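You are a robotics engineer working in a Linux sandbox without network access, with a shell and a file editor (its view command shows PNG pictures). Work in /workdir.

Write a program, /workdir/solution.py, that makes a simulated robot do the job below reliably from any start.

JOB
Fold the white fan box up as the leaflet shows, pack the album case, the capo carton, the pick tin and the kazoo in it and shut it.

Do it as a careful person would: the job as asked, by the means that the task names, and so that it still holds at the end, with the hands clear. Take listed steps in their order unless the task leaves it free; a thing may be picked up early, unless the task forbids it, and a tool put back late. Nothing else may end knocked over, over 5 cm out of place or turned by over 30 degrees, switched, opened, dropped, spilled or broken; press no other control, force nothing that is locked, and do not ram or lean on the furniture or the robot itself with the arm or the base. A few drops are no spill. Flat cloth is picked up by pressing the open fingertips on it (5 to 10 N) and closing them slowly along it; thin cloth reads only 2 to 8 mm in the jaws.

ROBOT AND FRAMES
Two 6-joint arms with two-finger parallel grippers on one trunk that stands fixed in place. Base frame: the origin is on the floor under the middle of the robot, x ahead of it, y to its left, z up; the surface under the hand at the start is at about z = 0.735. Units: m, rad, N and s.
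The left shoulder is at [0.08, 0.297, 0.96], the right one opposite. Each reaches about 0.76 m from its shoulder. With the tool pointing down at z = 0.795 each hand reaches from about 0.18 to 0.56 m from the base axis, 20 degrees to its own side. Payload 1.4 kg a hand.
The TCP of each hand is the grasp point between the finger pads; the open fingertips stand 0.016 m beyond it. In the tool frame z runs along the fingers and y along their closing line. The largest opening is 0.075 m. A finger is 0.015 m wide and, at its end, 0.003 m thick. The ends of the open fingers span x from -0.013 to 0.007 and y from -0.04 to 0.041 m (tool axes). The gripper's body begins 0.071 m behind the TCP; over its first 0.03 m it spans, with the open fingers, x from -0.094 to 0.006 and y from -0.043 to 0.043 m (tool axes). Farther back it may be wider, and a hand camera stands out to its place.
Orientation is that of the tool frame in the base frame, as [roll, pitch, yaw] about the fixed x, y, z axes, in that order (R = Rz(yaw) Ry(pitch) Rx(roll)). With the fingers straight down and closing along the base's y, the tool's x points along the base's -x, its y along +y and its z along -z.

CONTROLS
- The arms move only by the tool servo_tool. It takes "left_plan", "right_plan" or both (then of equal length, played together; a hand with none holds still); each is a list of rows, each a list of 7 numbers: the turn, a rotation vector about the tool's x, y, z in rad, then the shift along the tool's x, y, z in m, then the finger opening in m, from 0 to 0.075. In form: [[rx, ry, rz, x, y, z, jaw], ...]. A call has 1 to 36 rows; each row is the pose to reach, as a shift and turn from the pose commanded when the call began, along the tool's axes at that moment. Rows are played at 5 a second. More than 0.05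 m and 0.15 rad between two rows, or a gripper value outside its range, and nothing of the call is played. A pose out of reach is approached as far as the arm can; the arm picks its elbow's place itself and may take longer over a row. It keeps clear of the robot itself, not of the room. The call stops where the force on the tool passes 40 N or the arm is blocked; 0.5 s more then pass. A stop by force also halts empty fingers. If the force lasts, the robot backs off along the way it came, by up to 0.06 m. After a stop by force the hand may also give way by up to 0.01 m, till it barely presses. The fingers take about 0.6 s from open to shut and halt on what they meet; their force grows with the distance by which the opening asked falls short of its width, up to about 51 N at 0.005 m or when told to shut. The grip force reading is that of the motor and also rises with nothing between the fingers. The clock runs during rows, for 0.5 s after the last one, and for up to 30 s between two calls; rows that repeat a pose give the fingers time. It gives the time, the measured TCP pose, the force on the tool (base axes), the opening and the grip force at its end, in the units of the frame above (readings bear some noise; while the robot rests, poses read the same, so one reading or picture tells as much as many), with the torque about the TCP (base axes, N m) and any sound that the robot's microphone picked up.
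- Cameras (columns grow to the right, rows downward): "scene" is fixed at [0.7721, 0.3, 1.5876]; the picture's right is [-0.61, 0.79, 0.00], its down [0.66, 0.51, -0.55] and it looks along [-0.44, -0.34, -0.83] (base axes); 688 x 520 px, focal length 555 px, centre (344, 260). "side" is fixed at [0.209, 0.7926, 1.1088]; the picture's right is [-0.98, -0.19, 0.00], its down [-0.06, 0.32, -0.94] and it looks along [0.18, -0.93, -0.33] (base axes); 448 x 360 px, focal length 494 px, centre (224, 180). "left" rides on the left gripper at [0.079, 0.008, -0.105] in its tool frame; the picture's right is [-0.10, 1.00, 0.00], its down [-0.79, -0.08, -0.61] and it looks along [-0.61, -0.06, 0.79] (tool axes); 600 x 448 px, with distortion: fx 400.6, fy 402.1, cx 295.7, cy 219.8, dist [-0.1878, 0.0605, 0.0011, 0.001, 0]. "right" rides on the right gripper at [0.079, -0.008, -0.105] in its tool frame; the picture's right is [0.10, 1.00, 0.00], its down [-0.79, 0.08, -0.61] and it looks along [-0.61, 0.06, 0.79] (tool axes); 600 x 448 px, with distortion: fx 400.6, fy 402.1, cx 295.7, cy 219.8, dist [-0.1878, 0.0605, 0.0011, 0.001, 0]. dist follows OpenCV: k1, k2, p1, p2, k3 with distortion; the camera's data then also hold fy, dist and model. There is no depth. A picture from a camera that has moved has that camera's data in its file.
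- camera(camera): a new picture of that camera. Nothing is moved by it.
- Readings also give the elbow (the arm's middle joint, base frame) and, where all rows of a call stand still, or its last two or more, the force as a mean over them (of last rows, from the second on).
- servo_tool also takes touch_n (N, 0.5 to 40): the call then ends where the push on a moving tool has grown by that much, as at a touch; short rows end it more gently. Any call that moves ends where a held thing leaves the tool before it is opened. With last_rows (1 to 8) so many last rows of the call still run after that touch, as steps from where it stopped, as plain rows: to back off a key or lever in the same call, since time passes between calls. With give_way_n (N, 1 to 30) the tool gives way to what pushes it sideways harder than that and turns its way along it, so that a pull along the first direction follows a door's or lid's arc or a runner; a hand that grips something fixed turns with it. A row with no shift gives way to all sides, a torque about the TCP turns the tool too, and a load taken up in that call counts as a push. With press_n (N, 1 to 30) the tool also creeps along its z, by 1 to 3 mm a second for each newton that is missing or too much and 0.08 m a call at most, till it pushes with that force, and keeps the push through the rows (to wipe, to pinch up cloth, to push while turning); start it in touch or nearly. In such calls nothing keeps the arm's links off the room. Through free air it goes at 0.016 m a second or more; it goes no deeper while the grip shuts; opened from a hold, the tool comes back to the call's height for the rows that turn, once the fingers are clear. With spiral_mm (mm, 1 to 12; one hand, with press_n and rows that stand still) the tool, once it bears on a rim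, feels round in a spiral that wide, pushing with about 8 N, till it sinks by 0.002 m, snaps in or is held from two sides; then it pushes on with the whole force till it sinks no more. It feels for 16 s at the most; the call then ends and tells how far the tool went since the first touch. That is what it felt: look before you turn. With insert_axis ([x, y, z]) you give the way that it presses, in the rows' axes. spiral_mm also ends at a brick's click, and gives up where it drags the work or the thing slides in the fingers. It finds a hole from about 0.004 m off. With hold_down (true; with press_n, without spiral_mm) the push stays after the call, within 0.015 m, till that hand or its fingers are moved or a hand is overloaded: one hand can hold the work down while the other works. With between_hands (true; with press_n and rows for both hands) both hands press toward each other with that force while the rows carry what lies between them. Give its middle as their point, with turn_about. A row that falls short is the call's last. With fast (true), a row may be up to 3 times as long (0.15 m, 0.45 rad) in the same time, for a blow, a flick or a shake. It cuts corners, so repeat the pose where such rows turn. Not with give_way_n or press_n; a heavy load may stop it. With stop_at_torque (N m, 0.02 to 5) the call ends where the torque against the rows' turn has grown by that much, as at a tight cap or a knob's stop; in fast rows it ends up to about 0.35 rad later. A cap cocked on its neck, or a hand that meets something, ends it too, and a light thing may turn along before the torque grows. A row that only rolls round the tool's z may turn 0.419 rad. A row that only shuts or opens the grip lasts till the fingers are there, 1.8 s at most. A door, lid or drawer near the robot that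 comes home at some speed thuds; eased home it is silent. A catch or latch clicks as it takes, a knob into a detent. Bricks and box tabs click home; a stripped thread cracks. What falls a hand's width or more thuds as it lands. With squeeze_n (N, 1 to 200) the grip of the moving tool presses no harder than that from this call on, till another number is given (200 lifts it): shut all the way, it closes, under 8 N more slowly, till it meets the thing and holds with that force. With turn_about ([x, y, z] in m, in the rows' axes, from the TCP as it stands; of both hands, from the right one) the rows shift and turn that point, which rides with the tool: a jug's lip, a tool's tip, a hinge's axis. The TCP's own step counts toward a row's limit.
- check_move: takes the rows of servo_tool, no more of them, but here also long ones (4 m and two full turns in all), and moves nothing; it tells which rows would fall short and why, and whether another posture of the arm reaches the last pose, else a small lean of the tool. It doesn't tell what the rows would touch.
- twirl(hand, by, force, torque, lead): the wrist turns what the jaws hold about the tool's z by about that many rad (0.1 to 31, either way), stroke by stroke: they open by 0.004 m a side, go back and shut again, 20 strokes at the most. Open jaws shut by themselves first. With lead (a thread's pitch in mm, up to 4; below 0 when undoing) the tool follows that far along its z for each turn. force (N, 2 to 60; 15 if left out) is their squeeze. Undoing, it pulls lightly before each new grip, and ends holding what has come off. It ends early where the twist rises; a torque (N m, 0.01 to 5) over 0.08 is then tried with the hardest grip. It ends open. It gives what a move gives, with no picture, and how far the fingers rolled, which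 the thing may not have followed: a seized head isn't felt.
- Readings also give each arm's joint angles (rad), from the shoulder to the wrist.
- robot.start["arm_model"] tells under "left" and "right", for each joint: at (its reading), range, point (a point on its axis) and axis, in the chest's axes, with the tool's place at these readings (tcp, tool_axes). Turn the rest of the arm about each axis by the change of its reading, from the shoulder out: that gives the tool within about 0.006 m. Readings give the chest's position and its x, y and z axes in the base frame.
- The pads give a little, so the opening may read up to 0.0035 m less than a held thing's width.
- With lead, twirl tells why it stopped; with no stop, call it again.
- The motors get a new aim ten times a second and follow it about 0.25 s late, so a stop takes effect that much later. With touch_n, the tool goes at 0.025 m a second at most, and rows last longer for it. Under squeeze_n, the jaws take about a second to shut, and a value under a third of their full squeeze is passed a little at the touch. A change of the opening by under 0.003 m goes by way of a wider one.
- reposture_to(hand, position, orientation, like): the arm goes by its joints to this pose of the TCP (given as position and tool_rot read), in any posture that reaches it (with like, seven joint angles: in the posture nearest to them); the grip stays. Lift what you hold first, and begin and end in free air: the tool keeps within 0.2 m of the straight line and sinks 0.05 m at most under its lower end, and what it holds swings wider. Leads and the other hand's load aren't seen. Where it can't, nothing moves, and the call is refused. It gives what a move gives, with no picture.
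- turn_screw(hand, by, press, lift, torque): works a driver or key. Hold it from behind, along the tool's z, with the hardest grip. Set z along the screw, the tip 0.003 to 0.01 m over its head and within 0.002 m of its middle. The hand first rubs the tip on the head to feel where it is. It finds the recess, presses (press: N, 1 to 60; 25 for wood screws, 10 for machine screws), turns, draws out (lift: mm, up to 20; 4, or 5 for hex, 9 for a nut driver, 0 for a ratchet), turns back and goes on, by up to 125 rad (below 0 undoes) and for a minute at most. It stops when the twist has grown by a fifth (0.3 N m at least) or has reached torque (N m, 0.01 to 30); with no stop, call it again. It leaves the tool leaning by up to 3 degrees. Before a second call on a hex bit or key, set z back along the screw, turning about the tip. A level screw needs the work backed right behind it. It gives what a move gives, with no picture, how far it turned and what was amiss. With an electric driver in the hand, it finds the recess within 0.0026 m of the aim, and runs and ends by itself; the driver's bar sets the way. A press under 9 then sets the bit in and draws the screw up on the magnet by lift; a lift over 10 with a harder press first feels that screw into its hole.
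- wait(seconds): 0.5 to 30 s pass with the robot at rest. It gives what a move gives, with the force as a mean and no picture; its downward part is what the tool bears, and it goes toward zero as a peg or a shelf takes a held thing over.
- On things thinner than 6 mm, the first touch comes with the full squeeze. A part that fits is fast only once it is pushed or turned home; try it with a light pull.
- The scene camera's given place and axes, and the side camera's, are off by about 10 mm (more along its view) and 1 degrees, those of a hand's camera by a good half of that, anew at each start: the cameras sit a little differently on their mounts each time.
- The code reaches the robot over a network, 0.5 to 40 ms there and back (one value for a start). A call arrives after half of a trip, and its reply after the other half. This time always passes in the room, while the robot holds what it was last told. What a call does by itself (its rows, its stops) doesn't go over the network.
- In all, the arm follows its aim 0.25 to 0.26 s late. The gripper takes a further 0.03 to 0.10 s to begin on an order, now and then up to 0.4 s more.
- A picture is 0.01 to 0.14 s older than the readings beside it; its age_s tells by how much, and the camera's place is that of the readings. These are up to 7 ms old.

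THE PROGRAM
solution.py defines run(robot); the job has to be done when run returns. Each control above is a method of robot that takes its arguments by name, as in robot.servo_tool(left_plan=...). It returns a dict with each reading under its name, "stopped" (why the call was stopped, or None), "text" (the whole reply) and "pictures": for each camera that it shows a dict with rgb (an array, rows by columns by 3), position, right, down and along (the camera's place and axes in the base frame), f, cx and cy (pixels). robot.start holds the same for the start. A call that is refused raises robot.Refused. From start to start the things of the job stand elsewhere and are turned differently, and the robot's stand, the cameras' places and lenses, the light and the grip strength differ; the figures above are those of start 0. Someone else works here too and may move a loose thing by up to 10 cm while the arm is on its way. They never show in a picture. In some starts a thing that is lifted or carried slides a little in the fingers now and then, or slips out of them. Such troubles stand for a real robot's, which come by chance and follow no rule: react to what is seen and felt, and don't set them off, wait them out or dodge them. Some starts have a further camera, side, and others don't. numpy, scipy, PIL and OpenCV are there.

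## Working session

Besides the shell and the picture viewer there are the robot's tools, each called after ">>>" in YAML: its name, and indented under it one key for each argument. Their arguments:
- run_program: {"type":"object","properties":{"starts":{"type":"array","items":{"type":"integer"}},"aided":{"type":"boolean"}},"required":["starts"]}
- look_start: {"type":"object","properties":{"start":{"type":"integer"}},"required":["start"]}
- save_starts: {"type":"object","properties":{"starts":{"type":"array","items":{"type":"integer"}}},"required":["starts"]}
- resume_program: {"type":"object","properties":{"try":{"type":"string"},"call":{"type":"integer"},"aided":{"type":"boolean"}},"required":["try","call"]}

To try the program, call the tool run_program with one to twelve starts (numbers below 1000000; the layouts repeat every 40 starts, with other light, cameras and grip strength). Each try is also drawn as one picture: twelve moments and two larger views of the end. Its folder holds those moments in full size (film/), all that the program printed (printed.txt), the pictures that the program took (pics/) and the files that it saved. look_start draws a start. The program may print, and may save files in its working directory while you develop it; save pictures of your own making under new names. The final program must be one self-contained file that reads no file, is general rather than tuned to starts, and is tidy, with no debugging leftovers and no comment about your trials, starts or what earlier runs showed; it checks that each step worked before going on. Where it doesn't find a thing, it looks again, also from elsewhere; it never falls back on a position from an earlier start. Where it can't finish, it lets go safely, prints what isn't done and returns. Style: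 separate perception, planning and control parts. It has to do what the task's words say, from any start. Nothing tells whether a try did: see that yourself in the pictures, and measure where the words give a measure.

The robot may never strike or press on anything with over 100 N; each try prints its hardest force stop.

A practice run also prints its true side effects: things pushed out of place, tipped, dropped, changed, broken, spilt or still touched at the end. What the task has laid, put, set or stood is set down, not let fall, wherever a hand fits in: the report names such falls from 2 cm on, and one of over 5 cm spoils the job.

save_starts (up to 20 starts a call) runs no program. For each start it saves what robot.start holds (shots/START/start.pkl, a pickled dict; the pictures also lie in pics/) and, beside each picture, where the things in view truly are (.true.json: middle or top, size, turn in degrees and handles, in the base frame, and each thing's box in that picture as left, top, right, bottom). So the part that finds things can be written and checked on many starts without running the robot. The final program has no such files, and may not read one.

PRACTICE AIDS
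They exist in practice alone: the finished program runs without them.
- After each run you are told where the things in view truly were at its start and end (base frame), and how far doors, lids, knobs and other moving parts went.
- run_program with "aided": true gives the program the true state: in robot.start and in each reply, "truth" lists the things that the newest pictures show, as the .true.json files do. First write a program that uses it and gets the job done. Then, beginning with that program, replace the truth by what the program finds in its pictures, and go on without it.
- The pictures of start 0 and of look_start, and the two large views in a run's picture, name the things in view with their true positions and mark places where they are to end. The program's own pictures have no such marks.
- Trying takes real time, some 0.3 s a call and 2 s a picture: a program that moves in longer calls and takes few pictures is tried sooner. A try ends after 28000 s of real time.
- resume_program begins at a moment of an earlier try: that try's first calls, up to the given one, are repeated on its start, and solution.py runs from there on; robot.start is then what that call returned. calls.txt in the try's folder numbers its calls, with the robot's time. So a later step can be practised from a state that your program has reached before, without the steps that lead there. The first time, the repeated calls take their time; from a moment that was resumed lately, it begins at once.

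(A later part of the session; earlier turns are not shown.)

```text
truly, at the start (base frame, m): white fan box middle [0.452, -0.175, 0.736], turned -179.0 degrees; album case middle [0.406, 0.12, 0.754], turned -91.0 degrees; white fan box inside top [0.452, -0.177, 0.738], turned -179.0 degrees; capo carton middle [0.482, 0.12, 0.755], turned -88.0 degrees; pick tin middle [0.328, 0.12, 0.753], turned -95.0 degrees; kazoo middle [0.552, 0.12, 0.756], turned -94.0 degrees; white fan box right side middle [0.334, -0.178, 0.736], turned to 0.0 degrees (shut 90.0, open 0.0); goods board middle [0.44, 0.12, 0.739], turned -90.0 degrees; white fan box right back ear middle [0.337, -0.286, 0.736], turned to 0.0 degrees (shut 90.0, open 0.0); white fan box right front ear middle [0.332, -0.071, 0.736], turned to -0.0 degrees (shut 90.0, open 0.0); white fan box back wall middle [0.455, -0.284, 0.736], turned to -0.0 degrees (shut 90.0, open 0.0); white fan box front wall middle [0.45, -0.067, 0.736], turned to -0.0 degrees (shut 90.0, open 0.0); white fan box wall top middle [0.449, -0.037, 0.736], turned to -0.0 degrees (shut 90.0, open 0.0); white fan box inner wall middle [0.448, -0.008, 0.736], turned to -0.0 degrees (shut 90.0, open 0.0); white fan box right lid wing middle [0.35, -0.392, 0.736], turned to 0.0 degrees (shut 90.0, open 0.0); white fan box left side middle [0.57, -0.173, 0.736], turned to 0.0 degrees (shut 90.0, open 0.0)
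truly, at the end (base frame, m): white fan box middle [0.434, -0.222, 0.736], turned 169.0 degrees; album case middle [0.406, 0.12, 0.754], turned -91.0 degrees; white fan box inside top [0.433, -0.224, 0.738], turned 169.0 degrees; capo carton middle [0.482, 0.12, 0.755], turned -88.0 degrees; pick tin middle [0.328, 0.12, 0.753], turned -95.0 degrees; kazoo middle [0.552, 0.12, 0.756], turned -94.0 degrees; white fan box right lid wing middle [0.287, -0.412, 0.748], turned to 1.4 degrees (shut 90.0, open 0.0); white fan box right back ear middle [0.351, -0.287, 0.769], turned to 87.2 degrees (shut 90.0, open 0.0); white fan box lid middle [0.393, -0.429, 0.747], turned to -0.7 degrees (shut 90.0, open 0.0); white fan box lid flap middle [0.374, -0.525, 0.755], turned to 0.8 degrees (shut 90.0, open 0.0); white fan box back wall middle [0.413, -0.328, 0.739], turned to 5.0 degrees (shut 90.0, open 0.0); white fan box right side middle [0.338, -0.203, 0.763], turned to 77.2 degrees (shut 90.0, open 0.0); white fan box left back ear middle [0.486, -0.314, 0.769], turned to 87.3 degrees (shut 90.0, open 0.0); white fan box left lid wing middle [0.498, -0.453, 0.747], turned to 0.9 degrees (shut 90.0, open 0.0); white fan box right front ear middle [0.382, -0.128, 0.769], turned to 81.0 degrees (shut 90.0, open 0.0); white fan box left side middle [0.529, -0.241, 0.763], turned to 77.7 degrees (shut 90.0, open 0.0)
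truly, parts that move: white fan box right side turns from 90 (shut) to 0 (open) degrees: 0 at the start, 0 to 130.1 on the way, 77.2 at the end; white fan box right back ear turns from 90 (shut) to 0 (open) degrees: 0 at the start, -0.1 to 150.5 on the way, 87.2 at the end; white fan box right front ear turns from 90 (shut) to 0 (open) degrees: -0 at the start, -1 to 138.3 on the way, 81 at the end; white fan box back wall turns from 90 (shut) to 0 (open) degrees: -0 at the start, -0.2 to 22.1 on the way, 5 at the end; white fan box front wall turns from 90 (shut) to 0 (open) degrees: -0 at the start, -0.3 to 88.9 on the way, 37.1 at the end; white fan box wall top turns from 90 (shut) to 0 (open) degrees: -0 at the start, -0.1 to 110.6 on the way, 26.3 at the end; white fan box inner wall turns from 90 (shut) to 0 (open) degrees: -0 at the start, -0 to 103.8 on the way, 61.5 at the end; white fan box right lid wing turns from 90 (shut) to 0 (open) degrees: 0 at the start, 0 to 2 on the way, 1.4 at the end

start 87: the program ran to its end; ended at 1073 s after 442 calls; force stops 0; side effects: none; picture: runs/107_start87/film.png
truly, at the start (base frame, m): white fan box middle [0.314, -0.117, 0.736], turned 173.0 degrees; album case middle [0.305, 0.184, 0.754], turned -87.0 degrees; white fan box inside top [0.313, -0.119, 0.738], turned 173.0 degrees; capo carton middle [0.381, 0.19, 0.755], turned -84.0 degrees; pick tin middle [0.227, 0.177, 0.753], turned -90.0 degrees; kazoo middle [0.45, 0.196, 0.756], turned -89.0 degrees; white fan box front wall middle [0.327, -0.01, 0.736], turned to -0.0 degrees (shut 90.0, open 0.0); white fan box wall top middle [0.331, 0.02, 0.736], turned to -0.0 degrees (shut 90.0, open 0.0); white fan box left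 side middle [0.431, -0.132, 0.736], turned to 0.0 degrees (shut 90.0, open 0.0); white fan box left front ear middle [0.444, -0.025, 0.736], turned to -0.0 degrees (shut 90.0, open 0.0); white fan box inner wall middle [0.335, 0.049, 0.736], turned to -0.0 degrees (shut 90.0, open 0.0); white fan box right side middle [0.196, -0.102, 0.736], turned to 0.0 degrees (shut 90.0, open 0.0); white fan box right front ear middle [0.21, 0.004, 0.736], turned to -0.0 degrees (shut 90.0, open 0.0); white fan box back wall middle [0.3, -0.225, 0.736], turned to -0.0 degrees (shut 90.0, open 0.0); white fan box left back ear middle [0.417, -0.239, 0.736], turned to 0.0 degrees (shut 90.0, open 0.0); white fan box right back ear middle [0.183, -0.209, 0.736], turned to 0.0 degrees (shut 90.0, open 0.0)
truly, at the end (base frame, m): white fan box middle [0.415, -0.076, 0.736], turned 166.0 degrees; album case middle [0.361, -0.1, 0.748], turned -107.0 degrees; white fan box inside top [0.415, -0.078, 0.738], turned 166.0 degrees; capo carton middle [0.402, -0.039, 0.749], turned -13.0 degrees; pick tin middle [0.408, -0.122, 0.747], turned 79.0 degrees; kazoo middle [0.468, -0.096, 0.75], turned -106.0 degrees; goods board middle [0.339, 0.187, 0.739], turned -85.0 degrees; white fan box right back ear middle [0.336, -0.138, 0.763], turned to 89.5 degrees (shut 90.0, open 0.0); white fan box back wall middle [0.396, -0.156, 0.763], turned to 87.6 degrees (shut 90.0, open 0.0); white fan box left back ear middle [0.457, -0.167, 0.763], turned to 89.5 degrees (shut 90.0, open 0.0); white fan box lid middle [0.414, -0.083, 0.789], turned to 92.5 degrees (shut 90.0, open 0.0); white fan box right lid wing middle [0.33, -0.059, 0.769], turned to 91.0 degrees (shut 90.0, open 0.0); white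 fan box right side middle [0.326, -0.054, 0.763], turned to 89.5 degrees (shut 90.0, open 0.0); white fan box left lid wing middle [0.498, -0.1, 0.769], turned to 92.3 degrees (shut 90.0, open 0.0); white fan box left side middle [0.504, -0.098, 0.763], turned to 89.5 degrees (shut 90.0, open 0.0); white fan box right front ear middle [0.373, 0.015, 0.763], turned to 89.6 degrees (shut 90.0, open 0.0)
truly, parts that move: white fan box front wall turns from 90 (shut) to 0 (open) degrees: -0 at the start, -0.2 to 90.5 on the way, 89.5 at the end; white fan box wall top turns from 90 (shut) to 0 (open) degrees: -0 at the start, -0.2 to 107.4 on the way, 81.8 at the end; white fan box left side turns from 90 (shut) to 0 (open) degrees: 0 at the start, 0 to 133.5 on the way, 89.5 at the end; white fan box left front ear turns from 90 (shut) to 0 (open) degrees: -0 at the start, -0.1 to 142.8 on the way, 89.6 at the end; white fan box inner wall turns from 90 (shut) to 0 (open) degrees: -0 at the start, -0 to 98.4 on the way, 97.3 at the end; white fan box right side turns from 90 (shut) to 0 (open) degrees: 0 at the start, 0 to 127.4 on the way, 89.5 at the end; white fan box right front ear turns from 90 (shut) to 0 (open) degrees: -0 at the start, -0 to 141.5 on the way, 89.6 at the end; white fan box back wall turns from 90 (shut) to 0 (open) degrees: -0 at the start, -0.4 to 90.5 on the way, 87.6 at the end

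start 89: the program ran to its end; ended at 1120 s after 447 calls; force stops 0; side effects: none; picture: runs/107_start89/film.png
truly, at the start (base frame, m): white fan box middle [0.396, -0.139, 0.736], turned -170.0 degrees; album case middle [0.406, 0.27, 0.754], turned -91.0 degrees; white fan box inside top [0.396, -0.14, 0.738], turned -170.0 degrees; capo carton middle [0.482, 0.27, 0.755], turned -88.0 degrees; pick tin middle [0.328, 0.27, 0.753], turned -95.0 degrees; kazoo middle [0.552, 0.27, 0.756], turned -94.0 degrees; white fan box right front ear middle [0.261, -0.053, 0.736], turned to -0.0 degrees (shut 90.0, open 0.0); white fan box inner wall middle [0.367, 0.026, 0.736], turned to -0.0 degrees (shut 90.0, open 0.0); white fan box wall top middle [0.372, -0.003, 0.736], turned to -0.0 degrees (shut 90.0, open 0.0); white fan box front wall middle [0.377, -0.032, 0.736], turned to -0.0 degrees (shut 90.0, open 0.0); goods board middle [0.44, 0.27, 0.739], turned -90.0 degrees; white fan box right side middle [0.279, -0.159, 0.736], turned to 0.0 degrees (shut 90.0, open 0.0); white fan box left front ear middle [0.493, -0.012, 0.736], turned to -0.0 degrees (shut 90.0, open 0.0); white fan box right back ear middle [0.298, -0.265, 0.736], turned to 0.0 degrees (shut 90.0, open 0.0); white fan box left side middle [0.512, -0.118, 0.736], turned to 0.0 degrees (shut 90.0, open 0.0); white fan box back wall middle [0.415, -0.245, 0.736], turned to -0.0 degrees (shut 90.0, open 0.0)
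truly, at the end (base frame, m): white fan box middle [0.456, -0.006, 0.736], turned 170.0 degrees; album case middle [0.406, -0.034, 0.748], turned -100.0 degrees; white fan box inside top [0.456, -0.007, 0.738], turned 170.0 degrees; capo carton middle [0.439, 0.03, 0.749], turned -9.0 degrees; pick tin middle [0.461, -0.044, 0.747], turned -100.0 degrees; kazoo middle [0.514, -0.023, 0.75], turned 80.0 degrees; goods board middle [0.44, 0.27, 0.739], turned -90.0 degrees; white fan box right front ear middle [0.408, 0.082, 0.763], turned to 89.6 degrees (shut 90.0, open 0.0); white fan box wall top middle [0.47, 0.072, 0.79], turned to 81.2 degrees (shut 90.0, open 0.0); white fan box right back ear middle [0.381, -0.072, 0.763], turned to 89.5 degrees (shut 90.0, open 0.0); white fan box front wall middle [0.47, 0.075, 0.763], turned to 89.5 degrees (shut 90.0, open 0.0); white fan box back wall middle [0.442, -0.087, 0.763], turned to 87.6 degrees (shut 90.0, open 0.0); white fan box inner wall middle [0.469, 0.068, 0.764], turned to 97.9 degrees (shut 90.0, open 0.0); white fan box lid flap middle [0.468, 0.064, 0.767], turned to 87.1 degrees (shut 90.0, open 0.0); white fan box right side middle [0.366, 0.01, 0.763], turned to 89.5 degrees (shut 90.0, open 0.0); white fan box right lid wing middle [0.371, 0.005, 0.769], turned to 92.1 degrees (shut 90.0, open 0.0)
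truly, parts that move: white fan box right front ear turns from 90 (shut) to 0 (open) degrees: -0 at the start, -2.1 to 147.9 on the way, 89.6 at the end; white fan box inner wall turns from 90 (shut) to 0 (open) degrees: -0 at the start, -0 to 109.1 on the way, 97.9 at the end; white fan box wall top turns from 90 (shut) to 0 (open) degrees: -0 at the start, -0.1 to 107.8 on the way, 81.2 at the end; white fan box front wall turns from 90 (shut) to 0 (open) degrees: -0 at the start, -1.2 to 90.5 on the way, 89.5 at the end; white fan box right side turns from 90 (shut) to 0 (open) degrees: 0 at the start, 0 to 135.4 on the way, 89.5 at the end; white fan box left front ear turns from 90 (shut) to 0 (open) degrees: -0 at the start, -2.9 to 142.4 on the way, 89.6 at the end; white fan box right back ear turns from 90 (shut) to 0 (open) degrees: 0 at the start, -2 to 149.7 on the way, 89.5 at the end; white fan box left side turns from 90 (shut) to 0 (open) degrees: 0 at the start, 0 to 135.9 on the way, 89.5 at the end

start 91: the program ran to its end; ended at 1004 s after 401 calls; force stops 0; side effects: none; picture: runs/107_start91/film.png
truly, at the start (base frame, m): white fan box middle [0.35, -0.082, 0.736], turned -161.0 degrees; album case middle [0.306, 0.27, 0.754], turned -91.0 degrees; white fan box inside top [0.351, -0.084, 0.738], turned -161.0 degrees; capo carton middle [0.382, 0.27, 0.755], turned -88.0 degrees; pick tin middle [0.228, 0.27, 0.753], turned -95.0 degrees; kazoo middle [0.452, 0.27, 0.756], turned -94.0 degrees; white fan box front wall middle [0.315, 0.02, 0.736], turned to -0.0 degrees (shut 90.0, open 0.0); white fan box wall top middle [0.305, 0.049, 0.736], turned to -0.0 degrees (shut 90.0, open 0.0); white fan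 box right front ear middle [0.204, -0.019, 0.736], turned to -0.0 degrees (shut 90.0, open 0.0); white fan box inner wall middle [0.295, 0.076, 0.736], turned to -0.0 degrees (shut 90.0, open 0.0); white fan box right side middle [0.238, -0.121, 0.736], turned to 0.0 degrees (shut 90.0, open 0.0); goods board middle [0.34, 0.27, 0.739], turned -90.0 degrees; white fan box left front ear middle [0.427, 0.058, 0.736], turned to -0.0 degrees (shut 90.0, open 0.0); white fan box left side middle [0.462, -0.043, 0.736], turned to 0.0 degrees (shut 90.0, open 0.0); white fan box back wall middle [0.386, -0.184, 0.736], turned to -0.0 degrees (shut 90.0, open 0.0); white fan box right back ear middle [0.274, -0.222, 0.736], turned to 0.0 degrees (shut 90.0, open 0.0)
truly, at the end (base frame, m): white fan box middle [0.487, -0.002, 0.736], turned 159.0 degrees; album case middle [0.431, -0.018, 0.748], turned -113.0 degrees; white fan box inside top [0.486, -0.003, 0.738], turned 159.0 degrees; capo carton middle [0.471, 0.04, 0.749], turned -20.0 degrees; pick tin middle [0.486, -0.046, 0.747], turned -108.0 degrees; kazoo middle [0.541, -0.029, 0.75], turned -113.0 degrees; goods board middle [0.34, 0.27, 0.739], turned -90.0 degrees; white fan box right front ear middle [0.456, 0.094, 0.763], turned to 89.6 degrees (shut 90.0, open 0.0); white fan box right back ear middle [0.401, -0.053, 0.763], turned to 89.5 degrees (shut 90.0, open 0.0); white fan box back wall middle [0.458, -0.079, 0.763], turned to 87.7 degrees (shut 90.0, open 0.0); white fan box left back ear middle [0.518, -0.097, 0.763], turned to 89.5 degrees (shut 90.0, open 0.0); white fan box right side middle [0.401, 0.03, 0.763], turned to 89.7 degrees (shut 90.0, open 0.0); teal band t-shirt middle [0.655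, 0.321, 0.771], its own corners (two of the hem, then the upper outer ends) [[0.576, 0.322, 0.737], [0.648, 0.333, 0.737], [0.702, 0.229, 0.736], [0.6, 0.405, 0.736]], the middle of its top edge [0.737, 0.309, 0.74], 19% lying open
truly, parts that move: white fan box front wall turns from 90 (shut) to 0 (open) degrees: -0 at the start, -0.9 to 90.7 on the way, 89.5 at the end; white fan box wall top turns from 90 (shut) to 0 (open) degrees: -0 at the start, -0.1 to 108.9 on the way, 90.5 at the end; white fan box right front ear turns from 90 (shut) to 0 (open) degrees: -0 at the start, -0.3 to 138.5 on the way, 89.6 at the end; white fan box inner wall turns from 90 (shut) to 0 (open) degrees: -0 at the start, -0.1 to 98.8 on the way, 88.8 at the end; white fan box right side turns from 90 (shut) to 0 (open) degrees: 0 at the start, 0 to 130 on the way, 89.7 at the end; white fan box left front ear turns from 90 (shut) to 0 (open) degrees: -0 at the start, -0 to 136.5 on the way, 89.6 at the end; white fan box left side turns from 90 (shut) to 0 (open) degrees: 0 at the start, 0 to 131.3 on the way, 89.7 at the end; white fan box back wall turns from 90 (shut) to 0 (open) degrees: -0 at the start, -0.2 to 90.5 on the way, 87.7 at the end

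start 93: the program ran to its end; ended at 1080 s after 454 calls; force stops 0; side effects: none; picture: runs/107_start93/film.png
truly, at the start (base frame, m): white fan box middle [0.327, -0.197, 0.736], turned 156.0 degrees; album case middle [0.356, 0.125, 0.754], turned -93.0 degrees; white fan box inside top [0.327, -0.199, 0.738], turned 156.0 degrees; capo carton middle [0.432, 0.123, 0.755], turned -90.0 degrees; pick tin middle [0.278, 0.127, 0.753], turned -96.0 degrees; kazoo middle [0.502, 0.121, 0.756], turned -96.0 degrees; goods board middle [0.39, 0.124, 0.739], turned -92.0 degrees; white fan box right side middle [0.219, -0.15, 0.736], turned to -0.0 degrees (shut 90.0, open 0.0); white fan box right front ear middle [0.263, -0.051, 0.736], turned to -0.0 degrees (shut 90.0, open 0.0); white fan box inner wall middle [0.395, -0.044, 0.736], turned to -0.0 degrees (shut 90.0, open 0.0); white fan box front wall middle [0.371, -0.098, 0.736], turned to -0.0 degrees (shut 90.0, open 0.0); white fan box wall top middle [0.383, -0.071, 0.736], turned to -0.0 degrees (shut 90.0, open 0.0); white fan box back wall middle [0.284, -0.296, 0.736], turned to -0.0 degrees (shut 90.0, open 0.0); white fan box left side middle [0.435, -0.245, 0.736], turned to -0.0 degrees (shut 90.0, open 0.0); white fan box left front ear middle [0.479, -0.147, 0.736], turned to -0.0 degrees (shut 90.0, open 0.0); white fan box left back ear middle [0.392, -0.343, 0.736], turned to 0.0 degrees (shut 90.0, open 0.0)
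truly, at the end (base frame, m): white fan box middle [0.405, -0.146, 0.736], turned 170.0 degrees; album case middle [0.355, -0.174, 0.748], turned -101.0 degrees; white fan box inside top [0.404, -0.148, 0.738], turned 170.0 degrees; capo carton middle [0.389, -0.112, 0.749], turned -13.0 degrees; pick tin middle [0.413, -0.191, 0.747], turned -97.0 degrees; kazoo middle [0.465, -0.157, 0.75], turned -102.0 degrees; white fan box right back ear middle [0.33, -0.213, 0.763], turned to 89.5 degrees (shut 90.0, open 0.0); white fan box back wall middle [0.39, -0.228, 0.763], turned to 87.6 degrees (shut 90.0, open 0.0); white fan box left back ear middle [0.452, -0.235, 0.763], turned to 89.5 degrees (shut 90.0, open 0.0); white fan box lid middle [0.403, -0.153, 0.79], turned to 92.3 degrees (shut 90.0, open 0.0); white fan box right lid wing middle [0.319, -0.135, 0.769], turned to 91.4 degrees (shut 90.0, open 0.0); white fan box right side middle [0.314, -0.13, 0.763], turned to 89.7 degrees (shut 90.0, open 0.0); white fan box left lid wing middle [0.489, -0.165, 0.769], turned to 92.4 degrees (shut 90.0, open 0.0); white fan box left side middle [0.495, -0.162, 0.763], turned to 89.7 degrees (shut 90.0, open 0.0); goods board middle [0.39, 0.124, 0.739], turned -92.0 degrees; white fan box wall top middle [0.419, -0.069, 0.79], turned to 81.9 degrees (shut 90.0, open 0.0)
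truly, parts that move: white fan box right side turns from 90 (shut) to 0 (open) degrees: -0 at the start, -0 to 127.3 on the way, 89.7 at the end; white fan box right front ear turns from 90 (shut) to 0 (open) degrees: -0 at the start, -0.3 to 141.1 on the way, 89.6 at the end; white fan box inner wall turns from 90 (shut) to 0 (open) degrees: -0 at the start, -0 to 98.7 on the way, 97.2 at the end; white fan box front wall turns from 90 (shut) to 0 (open) degrees: -0 at the start, -1.3 to 90.5 on the way, 89.5 at the end; white fan box wall top turns from 90 (shut) to 0 (open) degrees: -0 at the start, -0.2 to 108 on the way, 81.9 at the end; white fan box back wall turns from 90 (shut) to 0 (open) degrees: -0 at the start, -0.3 to 90.5 on the way, 87.6 at the end; white fan box left side turns from 90 (shut) to 0 (open) degrees: -0 at the start, -0 to 130 on the way, 89.7 at the end; white fan box left front ear turns from 90 (shut) to 0 (open) degrees: -0 at the start, -0.3 to 136.4 on the way, 89.6 at the end

start 107: the program ran to its end; ended at 1202 s after 498 calls; force stops 0; side effects: none; picture: runs/107_start107/film.png
truly, at the start (base frame, m): white fan box middle [0.404, -0.273, 0.736], turned 180.0 degrees; album case middle [0.406, 0.07, 0.754], turned -91.0 degrees; white fan box inside top [0.404, -0.274, 0.738], turned 180.0 degrees; capo carton middle [0.482, 0.07, 0.755], turned -88.0 degrees; pick tin middle [0.328, 0.07, 0.753], turned -95.0 degrees; kazoo middle [0.552, 0.07, 0.756], turned -94.0 degrees; white fan box right side middle [0.285, -0.272, 0.736], turned to 0.0 degrees (shut 90.0, open 0.0); white fan box right front ear middle [0.286, -0.165, 0.736], turned to -0.0 degrees (shut 90.0, open 0.0); white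 fan box front wall middle [0.404, -0.164, 0.736], turned to -0.0 degrees (shut 90.0, open 0.0); white fan box wall top middle [0.404, -0.135, 0.736], turned to -0.0 degrees (shut 90.0, open 0.0); white fan box inner wall middle [0.405, -0.105, 0.736], turned to -0.0 degrees (shut 90.0, open 0.0); white fan box right back ear middle [0.285, -0.38, 0.736], turned to 0.0 degrees (shut 90.0, open 0.0); white fan box back wall middle [0.403, -0.381, 0.736], turned to -0.0 degrees (shut 90.0, open 0.0); white fan box left side middle [0.522, -0.273, 0.736], turned to 0.0 degrees (shut 90.0, open 0.0); white fan box left front ear middle [0.522, -0.166, 0.736], turned to -0.0 degrees (shut 90.0, open 0.0); goods board middle [0.44, 0.07, 0.739], turned -90.0 degrees
truly, at the end (base frame, m): white fan box middle [0.356, -0.12, 0.736], turned -179.0 degrees; album case middle [0.315, -0.157, 0.748], turned -90.0 degrees; white fan box inside top [0.356, -0.122, 0.738], turned -179.0 degrees; capo carton middle [0.336, -0.085, 0.749], turned 0.0 degrees; pick tin middle [0.37, -0.159, 0.747], turned -86.0 degrees; kazoo middle [0.412, -0.123, 0.75], turned -93.0 degrees; white fan box right back ear middle [0.295, -0.199, 0.763], turned to 89.5 degrees (shut 90.0, open 0.0); white fan box back wall middle [0.357, -0.203, 0.763], turned to 87.6 degrees (shut 90.0, open 0.0); white fan box left back ear middle [0.419, -0.198, 0.763], turned to 89.5 degrees (shut 90.0, open 0.0); white fan box lid middle [0.356, -0.127, 0.789], turned to 92.8 degrees (shut 90.0, open 0.0); white fan box right lid wing middle [0.27, -0.125, 0.768], turned to 91.3 degrees (shut 90.0, open 0.0); white fan box right side middle [0.264, -0.121, 0.763], turned to 89.5 degrees (shut 90.0, open 0.0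); white fan box left lid wing middle [0.442, -0.123, 0.768], turned to 92.1 degrees (shut 90.0, open 0.0); white fan box left side middle [0.448, -0.119, 0.763], turned to 89.5 degrees (shut 90.0, open 0.0); white fan box wall top middle [0.355, -0.042, 0.79], turned to 81.2 degrees (shut 90.0, open 0.0); white fan box lid flap middle [0.355, -0.05, 0.766], turned to 87.0 degrees (shut 90.0, open 0.0)
truly, parts that move: white fan box right side turns from 90 (shut) to 0 (open) degrees: 0 at the start, 0 to 127.7 on the way, 89.5 at the end; white fan box right front ear turns from 90 (shut) to 0 (open) degrees: -0 at the start, -0.2 to 141.9 on the way, 89.6 at the end; white fan box front wall turns from 90 (shut) to 0 (open) degrees: -0 at the start, -1.2 to 90.5 on the way, 89.5 at the end; white fan box wall top turns from 90 (shut) to 0 (open) degrees: -0 at the start, -0.1 to 98.5 on the way, 81.2 at the end; white fan box inner wall turns from 90 (shut) to 0 (open) degrees: -0 at the start, -0.1 to 109.1 on the way, 98 at the end; white fan box right back ear turns from 90 (shut) to 0 (open) degrees: 0 at the start, -0.5 to 150.6 on the way, 89.5 at the end; white fan box back wall turns from 90 (shut) to 0 (open) degrees: -0 at the start, -0.3 to 90.5 on the way, 87.6 at the end; white fan box left side turns from 90 (shut) to 0 (open) degrees: 0 at the start, 0 to 131.8 on the way, 89.5 at the end
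```

```bash
cd /workdir; for s in 40 77 59 81 83 85 86 87 89 91 93 107; do echo "$s: $(tail -2 runs/107_start$s/trace.txt | tr '\n' ' ' | cut -c1-100) int=$(grep -c interrupted runs/107_start$s/trace.txt)"; done; for s in 40 81 91; do echo == $s; awk '/^lid/{f=1} f' runs/107_start$s/trace.txt | cut -c1-170; done; for s in 59 86; do echo == $s; awk '/^wall top/{f=1} f' runs/107_start$s/trace.txt | cut -c1-170; done
```

```text
40: EXC Unfinished("the box can't be found") ['step:75', 'insist:31', 'look:161', 'find_box:181'] end @  int=3
77: DONE end @ 483  int=0
59: impatient end @ 294  int=4
81: DONE end @ 475  int=0
83: DONE end @ 400  int=0
85: DONE end @ 419  int=0
86: impatient end @ 308  int=1
87: DONE end @ 442  int=0
89: DONE end @ 447  int=0
91: DONE end @ 401  int=0
93: DONE end @ 454  int=1
107: DONE end @ 498  int=4
== 40
lid @369 t924
   Tucker-l(f-1 l26) LidPusher-r(f-1 l20)
  interrupted: the left hand has slipped
 [383] sc+l+r LOST box [482 -16 -25] e[-24.1 -58.6  -4.2] WT=82/89 IW=97/90 BW=89/60 L=92/21 F=87/66
 [386] sc+l+r box [479  -4 -20] e[-26.8 -47.1   1.4] BW=52/60 L=16/22 F=66/66
 [390] l+r LOST box [479  -4 -20] e[-26.8 -46.1   0.4] 
 [393] sc+l+r LOST box [479  -4 -20] e[-26.8 -46.1   0.4] 
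 [402] r box [498  43 -19] e[-7.7  1.1  0.6] BW=47/44
 [406] l+r box [499  44 -19] e[-6.8  1.7  0.6] fbe=83/87
   Tucker-l(f-1 l34) LidPusher-r(f-1 l10)
  interrupted: the left hand has slipped
 [416] sc+l+r LOST box [499  44 -19] e[-18.8 -58.3  -6.4] WT=82/92 IW=97/87 BW=89/63 L=92/24 F=87/66
 [419] sc+l+r box [503  44 -20] e[-15.2 -57.9  -7.4] BW=47/63 L=12/24 F=66/66 fw=95/91
 [423] l+r LOST box [503  44 -20] e[-15.2 -58.1  -7.4] T=-0/4 BW=47/39 L=12/21
 [426] sc+l+r LOST box [503  44 -20] e[-15.2 -58.1  -7.4] 
 [435] r box [509 102 -12] e[-8.7  0.1  0.6] BW=40/39 L=21/21 nbe=76/88
 [439] l+r box [511 102 -13] e[-6.5 -0.5  0.4] fw=87/91
   Tucker-l(f-1 l18) LidPusher-r(f-1 l30)
  interrupted: the right hand has slipped
 [449] sc+l+r LOST box [511 102 -13] e[-17.5 -58.5  -3.6] WT=82/94 IW=97/85 BW=89/57 L=92/26 F=87/66
 [452] sc+l+r LOST box [511 102 -13] e[-17.5 -58.5  -3.6] 
EXC Unfinished("the box can't be found") ['step:75', 'insist:31', 'look:161', 'find_box:181']
end @ 467
== 81
lid @451 t1112
   Tucker-l(f-1 l34) LidPusher-r(f-1 l20)
 [471] sc+r box [513   6 -19] e[-4.9 -7.2 -0.8] BW=88/88 L=93/93 F=87/87 nw=90/91
DONE
end @ 475
== 91
lid @377 t947
   Tucker-l(f-1 l26) LidPusher-r(f-1 l20)
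 [397] sc+r box [477 -13 -22] e[-10.5 -10.7  -1. ] WT=82/90 IW=97/89 BW=90/88 L=92/93 F=87/86 fbe=85/90
DONE
end @ 401
== 59
wall top @174 t422
  carry to [ 445. -170.  -10.]
   Creaser-l(f-1 l34) WallHolder-r(f-1 l40)
 [188] l box [ 447 -174  -11] e[-12.1  -2.5  -1.3] NS=75/80
  [189] ['crease_wall_top:198'] stopped in row 26 (left hand): the held thing left the tool; the commanded pose is now the measured one
 [197] l+r box [ 448 -173  -11] e[-14.3   0.8  -1.2] FW=13/12 WT=60/61
inner wall @197 t482
  carry to [ 420. -170.   10.]
   Roller-l(f-1 l34) WallHolder-r(f-1 l33)
 [230] l+r box [ 423 -171    9] e[-15.5   0.6  -0.9] FW=90/90 WT=76/70 IW=103/109 FS=87/88 ffe=88/90 NS=89/89
   TopPresser-l(f-1 l10)
  [234] ['press_tabs:258'] stopped in row 19 (left hand): the arm was blocked (hand on something outside); the commanded pose is now the measured one
  interrupted: stopped in row 19 (left hand): the arm was blocked (hand on 
 [238] sc+l+r box [ 428 -181    9] e[-13.1  -1.4  -0.8] FW=95/54 WT=76/54 IW=104/57 ffe=83/83 NS=83/83
 [241] l box [ 428 -181    9] e[-13.1  -1.4  -0.8] FW=55/54 WT=54/54 IW=57/57 FS=83/83 NS=77/83 nfe=80/84
   Seater-l(f-1 l34)
  interrupted: the inner wall has sprung open
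 [245] sc+l+r box [ 428 -182    9] e[-12.9  -1.5  -0.8] WT=58/54 NS=82/83
 [250] l+r box [ 428 -181    9] e[-13.   -0.9  -0.8] IW=51/57 nfe=86/84
   Roller-l(f-1 l34) WallHolder-r(f-1 l33)
 [253] l box [ 428 -181    9] e[-13.4  -0.7  -0.7] NS=82/88
 [269] l+r LOST box [ 435 -184    8] e[-14.8 -31.6   1.4] T=0/20 FW=91/67 WT=76/-1 IW=102/115 BW=0/-10 FS=87/88 ffe=88/106 NS=88/87 nbe=84/80
 [272] sc+l+r box [ 440 -151    6] e[-9.6  1.2 -0.9] nbe=87/80
 [275] l LOST box [ 440 -151    6] e[  0.1 -31.4  17.1] T=0/17 FW=90/32 BW=0/-17 FS=84/77 ffe=88/78 NS=89/77 nfe=88/78
 [277] sc+l LOST box [ 440 -151    6] e[  0.1 -31.4  17.1] 
 [280] sc box [ 421 -145  -13] e[-11.4  -1.   -0.4] FW=85/46 WT=75/16 IW=102/68 FS=77/77 ffe=81/78
   TopPresser-l(f-1 l18)
  [283] ['press_tabs:258'] stopped in row 19 (left hand): the arm was blocked (hand on something outside); the commanded pose is now the measured one
  interrupted: stopped in row 19 (left hand): the arm was blocked (hand on 
 [287] sc+l+r box [ 416 -142  -12] e[-12.5  -0.9  -1.1] FW=84/42 WT=74/28 NS=80/77 nfe=84/84 nbe=85/80
 [290] l box [ 415 -142  -12] e[-12.6  -0.7  -1.1] FW=40/42 WT=55/28 IW=42/68 nfe=80/84
   Seater-l(f-1 l26)
  interrupted: the inner wall has sprung open
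 [294] sc+l+r box [ 416 -142  -12] e[-12.4  -0.8  -1.1] WT=51/28 IW=49/68
impatient
end @ 294
== 86
wall top @140 t367
  carry to [ 395. -170.  -10.]
   Creaser-l(f-1 l26) WallHolder-r(f-1 l40)
 [154] l box [ 398 -171  -10] e[-8.1 -5.1 -0.7] NS=77/82
  [155] ['crease_wall_top:198'] stopped in row 28 (left hand): the held thing left the tool; the commanded pose is now the measured one
 [163] l+r box [ 400 -170  -10] e[-8.2 -1.9 -0.7] FW=13/12 WT=62/63
inner wall @163 t425
   Roller-l(f-1 l18) WallHolder-r(f-1 l33)
 [188] l+r LOST box [ 405 -172  -10] e[-12.6 -14.1   0.4] T=-0/20 FW=91/45 WT=76/22 IW=102/99 BW=0/-6 FS=87/78 ffe=88/106 NS=88/88 nfe=88/88
 [191] sc+l+r box [ 413 -163  -11] e[-4.8 -4.6 -0.8] FS=90/78 NS=93/88
 [194] l LOST box [ 413 -163  -11] e[-21.5 -13.9  -0.8] T=-0/16 FW=92/11 WT=75/14 NS=93/77 nfe=88/79
 [196] sc+l LOST box [ 413 -163  -11] e[-20.5 -13.9  -0.8] 
 [199] sc box [ 423 -143   -9] e[-5.8 -1.  -0. ] FW=39/30 WT=55/34 IW=31/58 FS=80/77 ffe=82/88 fbe=84/88 NS=79/77 nfe=81/79
 [201] l box [ 423 -143   -9] e[-6.1 -1.1  0.1] FW=36/30
   TopPresser-l(f-1 l18)
  interrupted: the inner wall has sprung open
 [205] sc+l+r box [ 422 -143   -9] e[-6.6 -1.5 -0.1] WT=53/34 IW=36/58 ffe=87/88
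  carry to [ 395. -220.  -10.]
 [212] r box [ 398 -216   -9] e[-6.8 -3.1 -0.7] WT=50/34 IW=39/58
   Roller-l(f-1 l34) WallHolder-r(f-1 l33)
 [219] l box [ 397 -216   -9] e[-6.7 -3.8 -0.9] NS=77/82
 [235] l+r LOST box [ 400 -218   -9] e[-24.3 -18.4   1.8] T=-0/22 FW=91/56 WT=76/7 IW=102/104 BW=0/-8 FS=87/81 NS=88/82 nfe=88/86
 [238] sc+l+r LOST box [ 400 -218   -9] e[-24.3 -18.4   1.8] 
 [243] sc box [ 408 -221  -10] e[-6.5 -3.  -0.3] FW=37/37 WT=54/23 IW=31/61 FS=81/78 NS=79/77 nfe=82/81
 [247] l+r box [ 407 -221  -10] e[-7.  -3.4 -0.3] WT=51/23 IW=33/61
 [250] l box [ 408 -219  -10] e[-8.3 -3.  -0.3] NS=79/84
 [266] l+r LOST box [ 411 -219  -10] e[-25.6 -12.5   1.7] FW=91/50 WT=76/14 IW=102/98 FS=87/80 NS=88/80 nfe=88/84
 [269] sc+l+r LOST box [ 411 -219  -10] e[-25.6 -12.5   1.7] 
 [274] sc box [ 419 -223  -10] e[-8.  -1.7  0.1] FW=42/37 WT=53/22 IW=28/61 FS=80/78 NS=80/77 nfe=83/81
 [278] l+r box [ 419 -223  -10] e[-8.1 -2.1  0. ] FW=36/37 IW=33/61
 [281] l box [ 420 -221  -10] e[-7.5 -2.3 -0.8] WT=50/22 NS=79/84
  [285] ['roll_inner_wall:223'] stopped in row 14 (left hand): the force on the tool passed its limit at 40 N (the readings are from after the stop); the commanded pose i
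 [298] l+r LOST box [ 424 -222  -10] e[-16.1  -3.1   1.4] T=-0/19 FW=91/41 WT=76/25 IW=102/78 FS=87/78 NS=88/77 nfe=88/81
 [301] sc+l+r LOST box [ 424 -222  -10] e[-16.1  -3.1   1.4] 
 [308] sc box [ 426 -224  -11] e[-7.9 -1.9  0.3] FW=45/37 WT=53/26 IW=28/62 BW=0/5 FS=80/78 NS=80/77 nfe=82/81
impatient
end @ 308
```

```bash
cd /workdir; python dev/lc.py 107_start40 369 381 | cut -c1-260; echo; python dev/lc.py 107_start91 377 396 | cut -c1-260; echo; python dev/lc.py 107_start81 451 462 | cut -c1-260;  echo; python dev/lc.py 107_start83 376 383 | cut -c1-260
```

```text
370 shut_lid:336 t928  L tip[-364.  277.  249.] aim[-364.  275.  249.] F[ 1. -0. -0.] w74.4 g0 R tip[  10. -289.  138.] aim[  11. -288.  139.] F[ 1.  0. -0.] w1.9 g0 | [489. -19. -26.] e [-7.  4.  1.]  
371 shut_lid:336 t931  L tip[  6.  94. 111.] aim[  5.  96. 113.] F[-2. -1.  0.] w11.2 g0 | [489. -19. -26.] e [-7.  4.  1.]  
374 shut_lid:338 t936  L tip[ 1. 81. 44.] aim[ 5. 81. 53.] F[ 0.  2. 19.] w12.1 g11 R tip[   8. -279.   88.] aim[  11. -278.   88.] F[-0. -1.  1.] w1.9 g0 | [489. -19. -26.] e [-7.  3.  1.] WT=84 IW=96 
375 shut_lid:342 t943  L tip[ 2. 79. 46.] aim[ 5. 81. 53.] F[-0.  3. 12.] w12.1 g11 R tip[  9. -40.  99.] aim[ 11. -37. 105.] F[ 0. -3.  2.] w2.2 g0 | [489. -20. -26.] e [-7.  4.  1.] BW=90 L=46 
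376 shut_lid:344 t946  L tip[ -2. 121.  77.] aim[  5. 113.  89.] F[ 1.  2. -2.] w10.9 g34 R tip[  8. -45.  93.] aim[ 11. -37. 105.] F[-1. -0.  1.] w1.9 g0 | [511.  22. -24.] e [-29. -38.  -1.] fbe=89 nbe=89 WT=88 IW=92 BW=82 L=26 
377 shut_lid:345 t947  L tip[ -3. 124.  76.] aim[  5. 113.  89.] F[ 1.  1. -3.] w10.9 g34 R tip[  3. -49.  71.] aim[ 11. -29.  96.] F[ 0. -2.  1.] w1.9 g0 | [512.  26. -24.] e [-30. -42.  -1.] BW=74 L=22 T=4 
378 shut_lid:351 t948  L tip[ -4. 106.  72.] aim[ 5. 89. 89.] F[ 4.  5. -3.] w10.9 g33 R tip[  3. -53.  67.] aim[ 11. -29.  96.] F[ 0. -3.  0.] w1.5 g0 | [504.  13. -23.] e [-22. -29.  -2.] BW=86 
379 insist:30 t952  L tip[-25. 117. 155.] aim[-24. 116. 157.] F[-1.  0. -1.] w35.7 g0 R tip[  1. -50.  68.] aim[ 11. -29.  96.] F[-0. -1.  1.] w1.9 g0 | [506.  35. -21.] e [-24. -51.  -4.] IW=90 BW=68 T=0 
380 insist:30 t956  R tip[-14. -78. 146.] aim[-14. -75. 148.] F[-0.  1. -2.] w27.0 g0 | [506.  43. -21.] e [-24. -59.  -4.] BW=60 

378 shut_lid:336 t951  L tip[ 17.  30. 105.] aim[ 16.  31. 106.] F[-1.  2.  1.] w35.0 g0 R tip[   6. -289.  134.] aim[  11. -288.  139.] F[1. 1. 1.] w2.2 g0 | [481. -13. -24.] e [-5. -1.  1.]  
379 shut_lid:336 t955  L tip[  3.  94. 110.] aim[  5.  96. 113.] F[0. 0. 1.] w11.0 g0 | [481. -13. -24.] e [-5. -1.  1.]  
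382 shut_lid:338 t959  L tip[ 0. 81. 47.] aim[ 5. 81. 53.] F[-1.  2. 19.] w12.2 g6 R tip[   7. -277.   94.] aim[  11. -273.   95.] F[ 0. -1.  0.] w2.2 g0 | [481. -13. -24.] e [-5. -0.  1.] WT=88 IW=91 
383 shut_lid:342 t966  R tip[  7. -40.  98.] aim[ 11. -37. 105.] F[-1. -1.  2.] w2.4 g0 | [481. -13. -24.] e [-5. -0.  1.] BW=90 L=46 
384 shut_lid:344 t969  L tip[  8. 114.  90.] aim[  5. 113.  89.] F[ 1.  1. -1.] w1.2 g0 R tip[  7. -41.  98.] aim[ 11. -37. 105.] F[-2. -2.  2.] w2.4 g1 | [481. -12. -23.] e [-5. -2.  0.] fbe=90 WT=90 IW=89 
385 shut_lid:345 t970  R tip[  7. -36.  87.] aim[ 11. -29.  96.] F[-0. -1.  3.] w2.2 g0 | [481. -12. -23.] e [-5. -2.  0.] nbe=90 L=57 
386 shut_lid:351 t972  L tip[ 2. 86. 87.] aim[ 5. 89. 89.] F[ 1.  2. -0.] w1.2 g0 R tip[  7. -34.  86.] aim[ 11. -29.  96.] F[-1. -4.  4.] w2.2 g0 | [481. -12. -23.] e [-5. -2.  0.] F=69 L=59 
387 shut_lid:351 t973  L tip[ 0. 72. 86.] aim[ 5. 81. 89.] F[ 2.  3. -2.] w1.0 g0 R tip[  8. -31.  89.] aim[ 11. -29.  96.] F[-1. -5.  7.] w2.2 g0 | [484.  -8. -22.] e [-8. -6. -1.] F=94 L=54 
388 shut_lid:351 t974  L tip[-0. 61. 86.] aim[ 5. 73. 89.] F[ 2.  2. -2.] w1.2 g0 | [485.  -5. -21.] e [-9. -8. -2.] F=111 L=52 
389 shut_lid:351 t976  L tip[-1. 57. 77.] aim[ 5. 72. 81.] F[-0.  4.  0.] w0.7 g0 R tip[  8. -27.  88.] aim[ 11. -25.  89.] F[-1. -6.  9.] w2.2 g0 | [485.  -4. -21.] e [ -9. -10.  -2.] F=119 L=55 
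390 shut_lid:351 t977  L tip[-2. 63. 66.] aim[ 5. 72. 73.] F[-1.  6. -0.] w0.7 g0 R tip[  8. -25.  83.] aim[ 11. -22.  83.] F[-1. -9. 11.] w2.2 g0 | [485.  -4. -21.] e [ -9. -10.  -2.] F=114 L=59 
391 shut_lid:351 t978  L tip[-2. 68. 61.] aim[ 5. 72. 69.] F[ 0.  7. -3.] w0.5 g0 R tip[  8. -24.  80.] aim[ 11. -19.  76.] F[ -3. -10.  17.] w1.9 g0 | [485.  -4. -21.] e [ -9. -10.  -2.] F=110 L=62 
392 shut_lid:351 t980  L tip[-2. 74. 58.] aim[ 5. 72. 69.] F[ 0.  7. -3.] w0.5 g0 R tip[  8. -22.  74.] aim[ 11. -17.  69.] F[ -2. -11.  18.] w1.9 g0 | [485.  -4. -21.] e [ -9. -10.  -2.] F=106 L=68 
393 shut_lid:353 t982  L tip[  4. 196. 131.] aim[  5. 195. 131.] F[-2. -1. -1.] w1.2 g0 R tip[  9. -21.  56.] aim[ 11. -17.  65.] F[-0.  1.  4.] w1.9 g0 | [486.  -2. -21.] e [-10. -12.  -2.] F=86 BW=88 L=94 
394 shut_lid:354 t987  L tip[  4. 196. 129.] aim[  5. 195. 131.] F[-2. -1. -0.] w1.2 g0 R tip[  7. -20.  51.] aim[ 11. -16.  56.] F[-1. -5. 16.] w1.4 g0 | [486.  -2. -21.] e [-10. -12.  -2.] F=88 BW=90 L=92 
395 shut_lid:355 t989  R tip[ 10. -16. 166.] aim[ 11. -16. 166.] F[ 0. -0. -2.] w2.2 g0 | [487.  -2. -21.] e [-11. -12.  -2.] F=86 BW=88 

452 shut_lid:336 t1116  L tip[-218.  122.  170.] aim[-217.  123.  170.] F[1. 0. 1.] w75.0 g0 R tip[   9. -288.  137.] aim[  11. -288.  139.] F[-0.  0.  1.] w2.2 g0 | [514.   4. -22.] e [-2. -6. -0.]  
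453 shut_lid:336 t1119  L tip[  3.  97. 112.] aim[  5.  96. 113.] F[-1. -1. -0.] w11.5 g0 | [514.   4. -22.] e [-2. -6. -0.]  
456 shut_lid:338 t1123  L tip[ 2. 84. 46.] aim[ 5. 82. 53.] F[ 0.  2. 19.] w12.4 g6 R tip[   8. -272.   95.] aim[  11. -272.   97.] F[1. 0. 1.] w2.2 g0 | [514.   4. -22.] e [-2. -6.  0.]  
457 shut_lid:342 t1130  L tip[ 4. 83. 49.] aim[ 5. 82. 53.] F[-1.  4. 13.] w12.1 g3 R tip[  7. -40.  98.] aim[ 11. -37. 105.] F[-0. -1.  3.] w2.2 g0 | [514.   4. -22.] e [-2. -6.  0.] BW=90 L=46 
458 shut_lid:344 t1133  L tip[  4. 112.  91.] aim[  5. 113.  90.] F[ 2.  0. -1.] w1.9 g0 R tip[  7. -41.  97.] aim[ 11. -37. 105.] F[-0. -2.  2.] w2.2 g0 | [514.   4. -22.] e [-2. -6.  0.] fbe=90 
459 shut_lid:345 t1134  R tip[  7. -35.  86.] aim[ 11. -29.  96.] F[-1. -0.  3.] w1.9 g0 | [514.   4. -22.] e [-2. -6.  0.] L=58 
460 shut_lid:351 t1136  L tip[ 2. 86. 87.] aim[ 5. 89. 90.] F[-0.  3. -1.] w1.9 g0 R tip[  7. -34.  85.] aim[ 11. -29.  96.] F[-1. -2.  5.] w1.9 g0 | [514.   4. -22.] e [-2. -6.  0.] F=70 
461 shut_lid:351 t1137  L tip[-1. 69. 85.] aim[ 5. 81. 90.] F[ 2.  2. -2.] w1.9 g0 R tip[  7. -30.  88.] aim[ 11. -29.  96.] F[-2. -5.  6.] w1.9 g0 | [515.   8. -20.] e [ -3. -10.  -2.] F=99 L=56 
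462 shut_lid:351 t1138  L tip[-2. 58. 84.] aim[ 5. 73. 90.] F[ 1.  3. -1.] w1.9 g0 R tip[  7. -29.  90.] aim[ 11. -29.  96.] F[-1. -4.  6.] w2.2 g0 | [516.  10. -19.] e [ -4. -12.  -3.] F=114 

377 shut_lid:336 t943  L tip[-169.  218.  170.] aim[-170.  218.  170.] F[ 1. -0.  1.] w75.0 g0 R tip[  11. -288.  135.] aim[  11. -288.  139.] F[ 0. -0.  0.] w2.1 g0 | [ 430. -150.   -3.] e [-8. -6. -1.]  
378 shut_lid:336 t946  L tip[  5.  97. 109.] aim[  6.  95. 112.] F[-1.  1.  1.] w11.1 g0 | [ 430. -150.   -3.] e [-8. -6. -1.]  
381 shut_lid:338 t950  L tip[ 3. 87. 44.] aim[ 6. 81. 52.] F[-2.  4. 20.] w12.0 g6 R tip[   9. -275.   92.] aim[  11. -274.   94.] F[ 0. -2.  0.] w2.1 g0 | [ 430. -150.   -3.] e [-8. -6. -1.]  
382 shut_lid:342 t957  L tip[ 6. 85. 47.] aim[ 6. 81. 52.] F[-2.  6. 12.] w11.4 g3 R tip[  7. -38.  99.] aim[ 11. -37. 105.] F[-1. -1.  2.] w2.2 g0 | [ 430. -150.   -3.] e [-8. -6. -1.] BW=90 L=47 
383 shut_lid:344 t960  L tip[  5. 114.  86.] aim[  6. 112.  89.] F[-3.  3.  0.] w2.9 g0 | [ 430. -152.   -2.] e [-8. -4. -2.] fbe=90 
```

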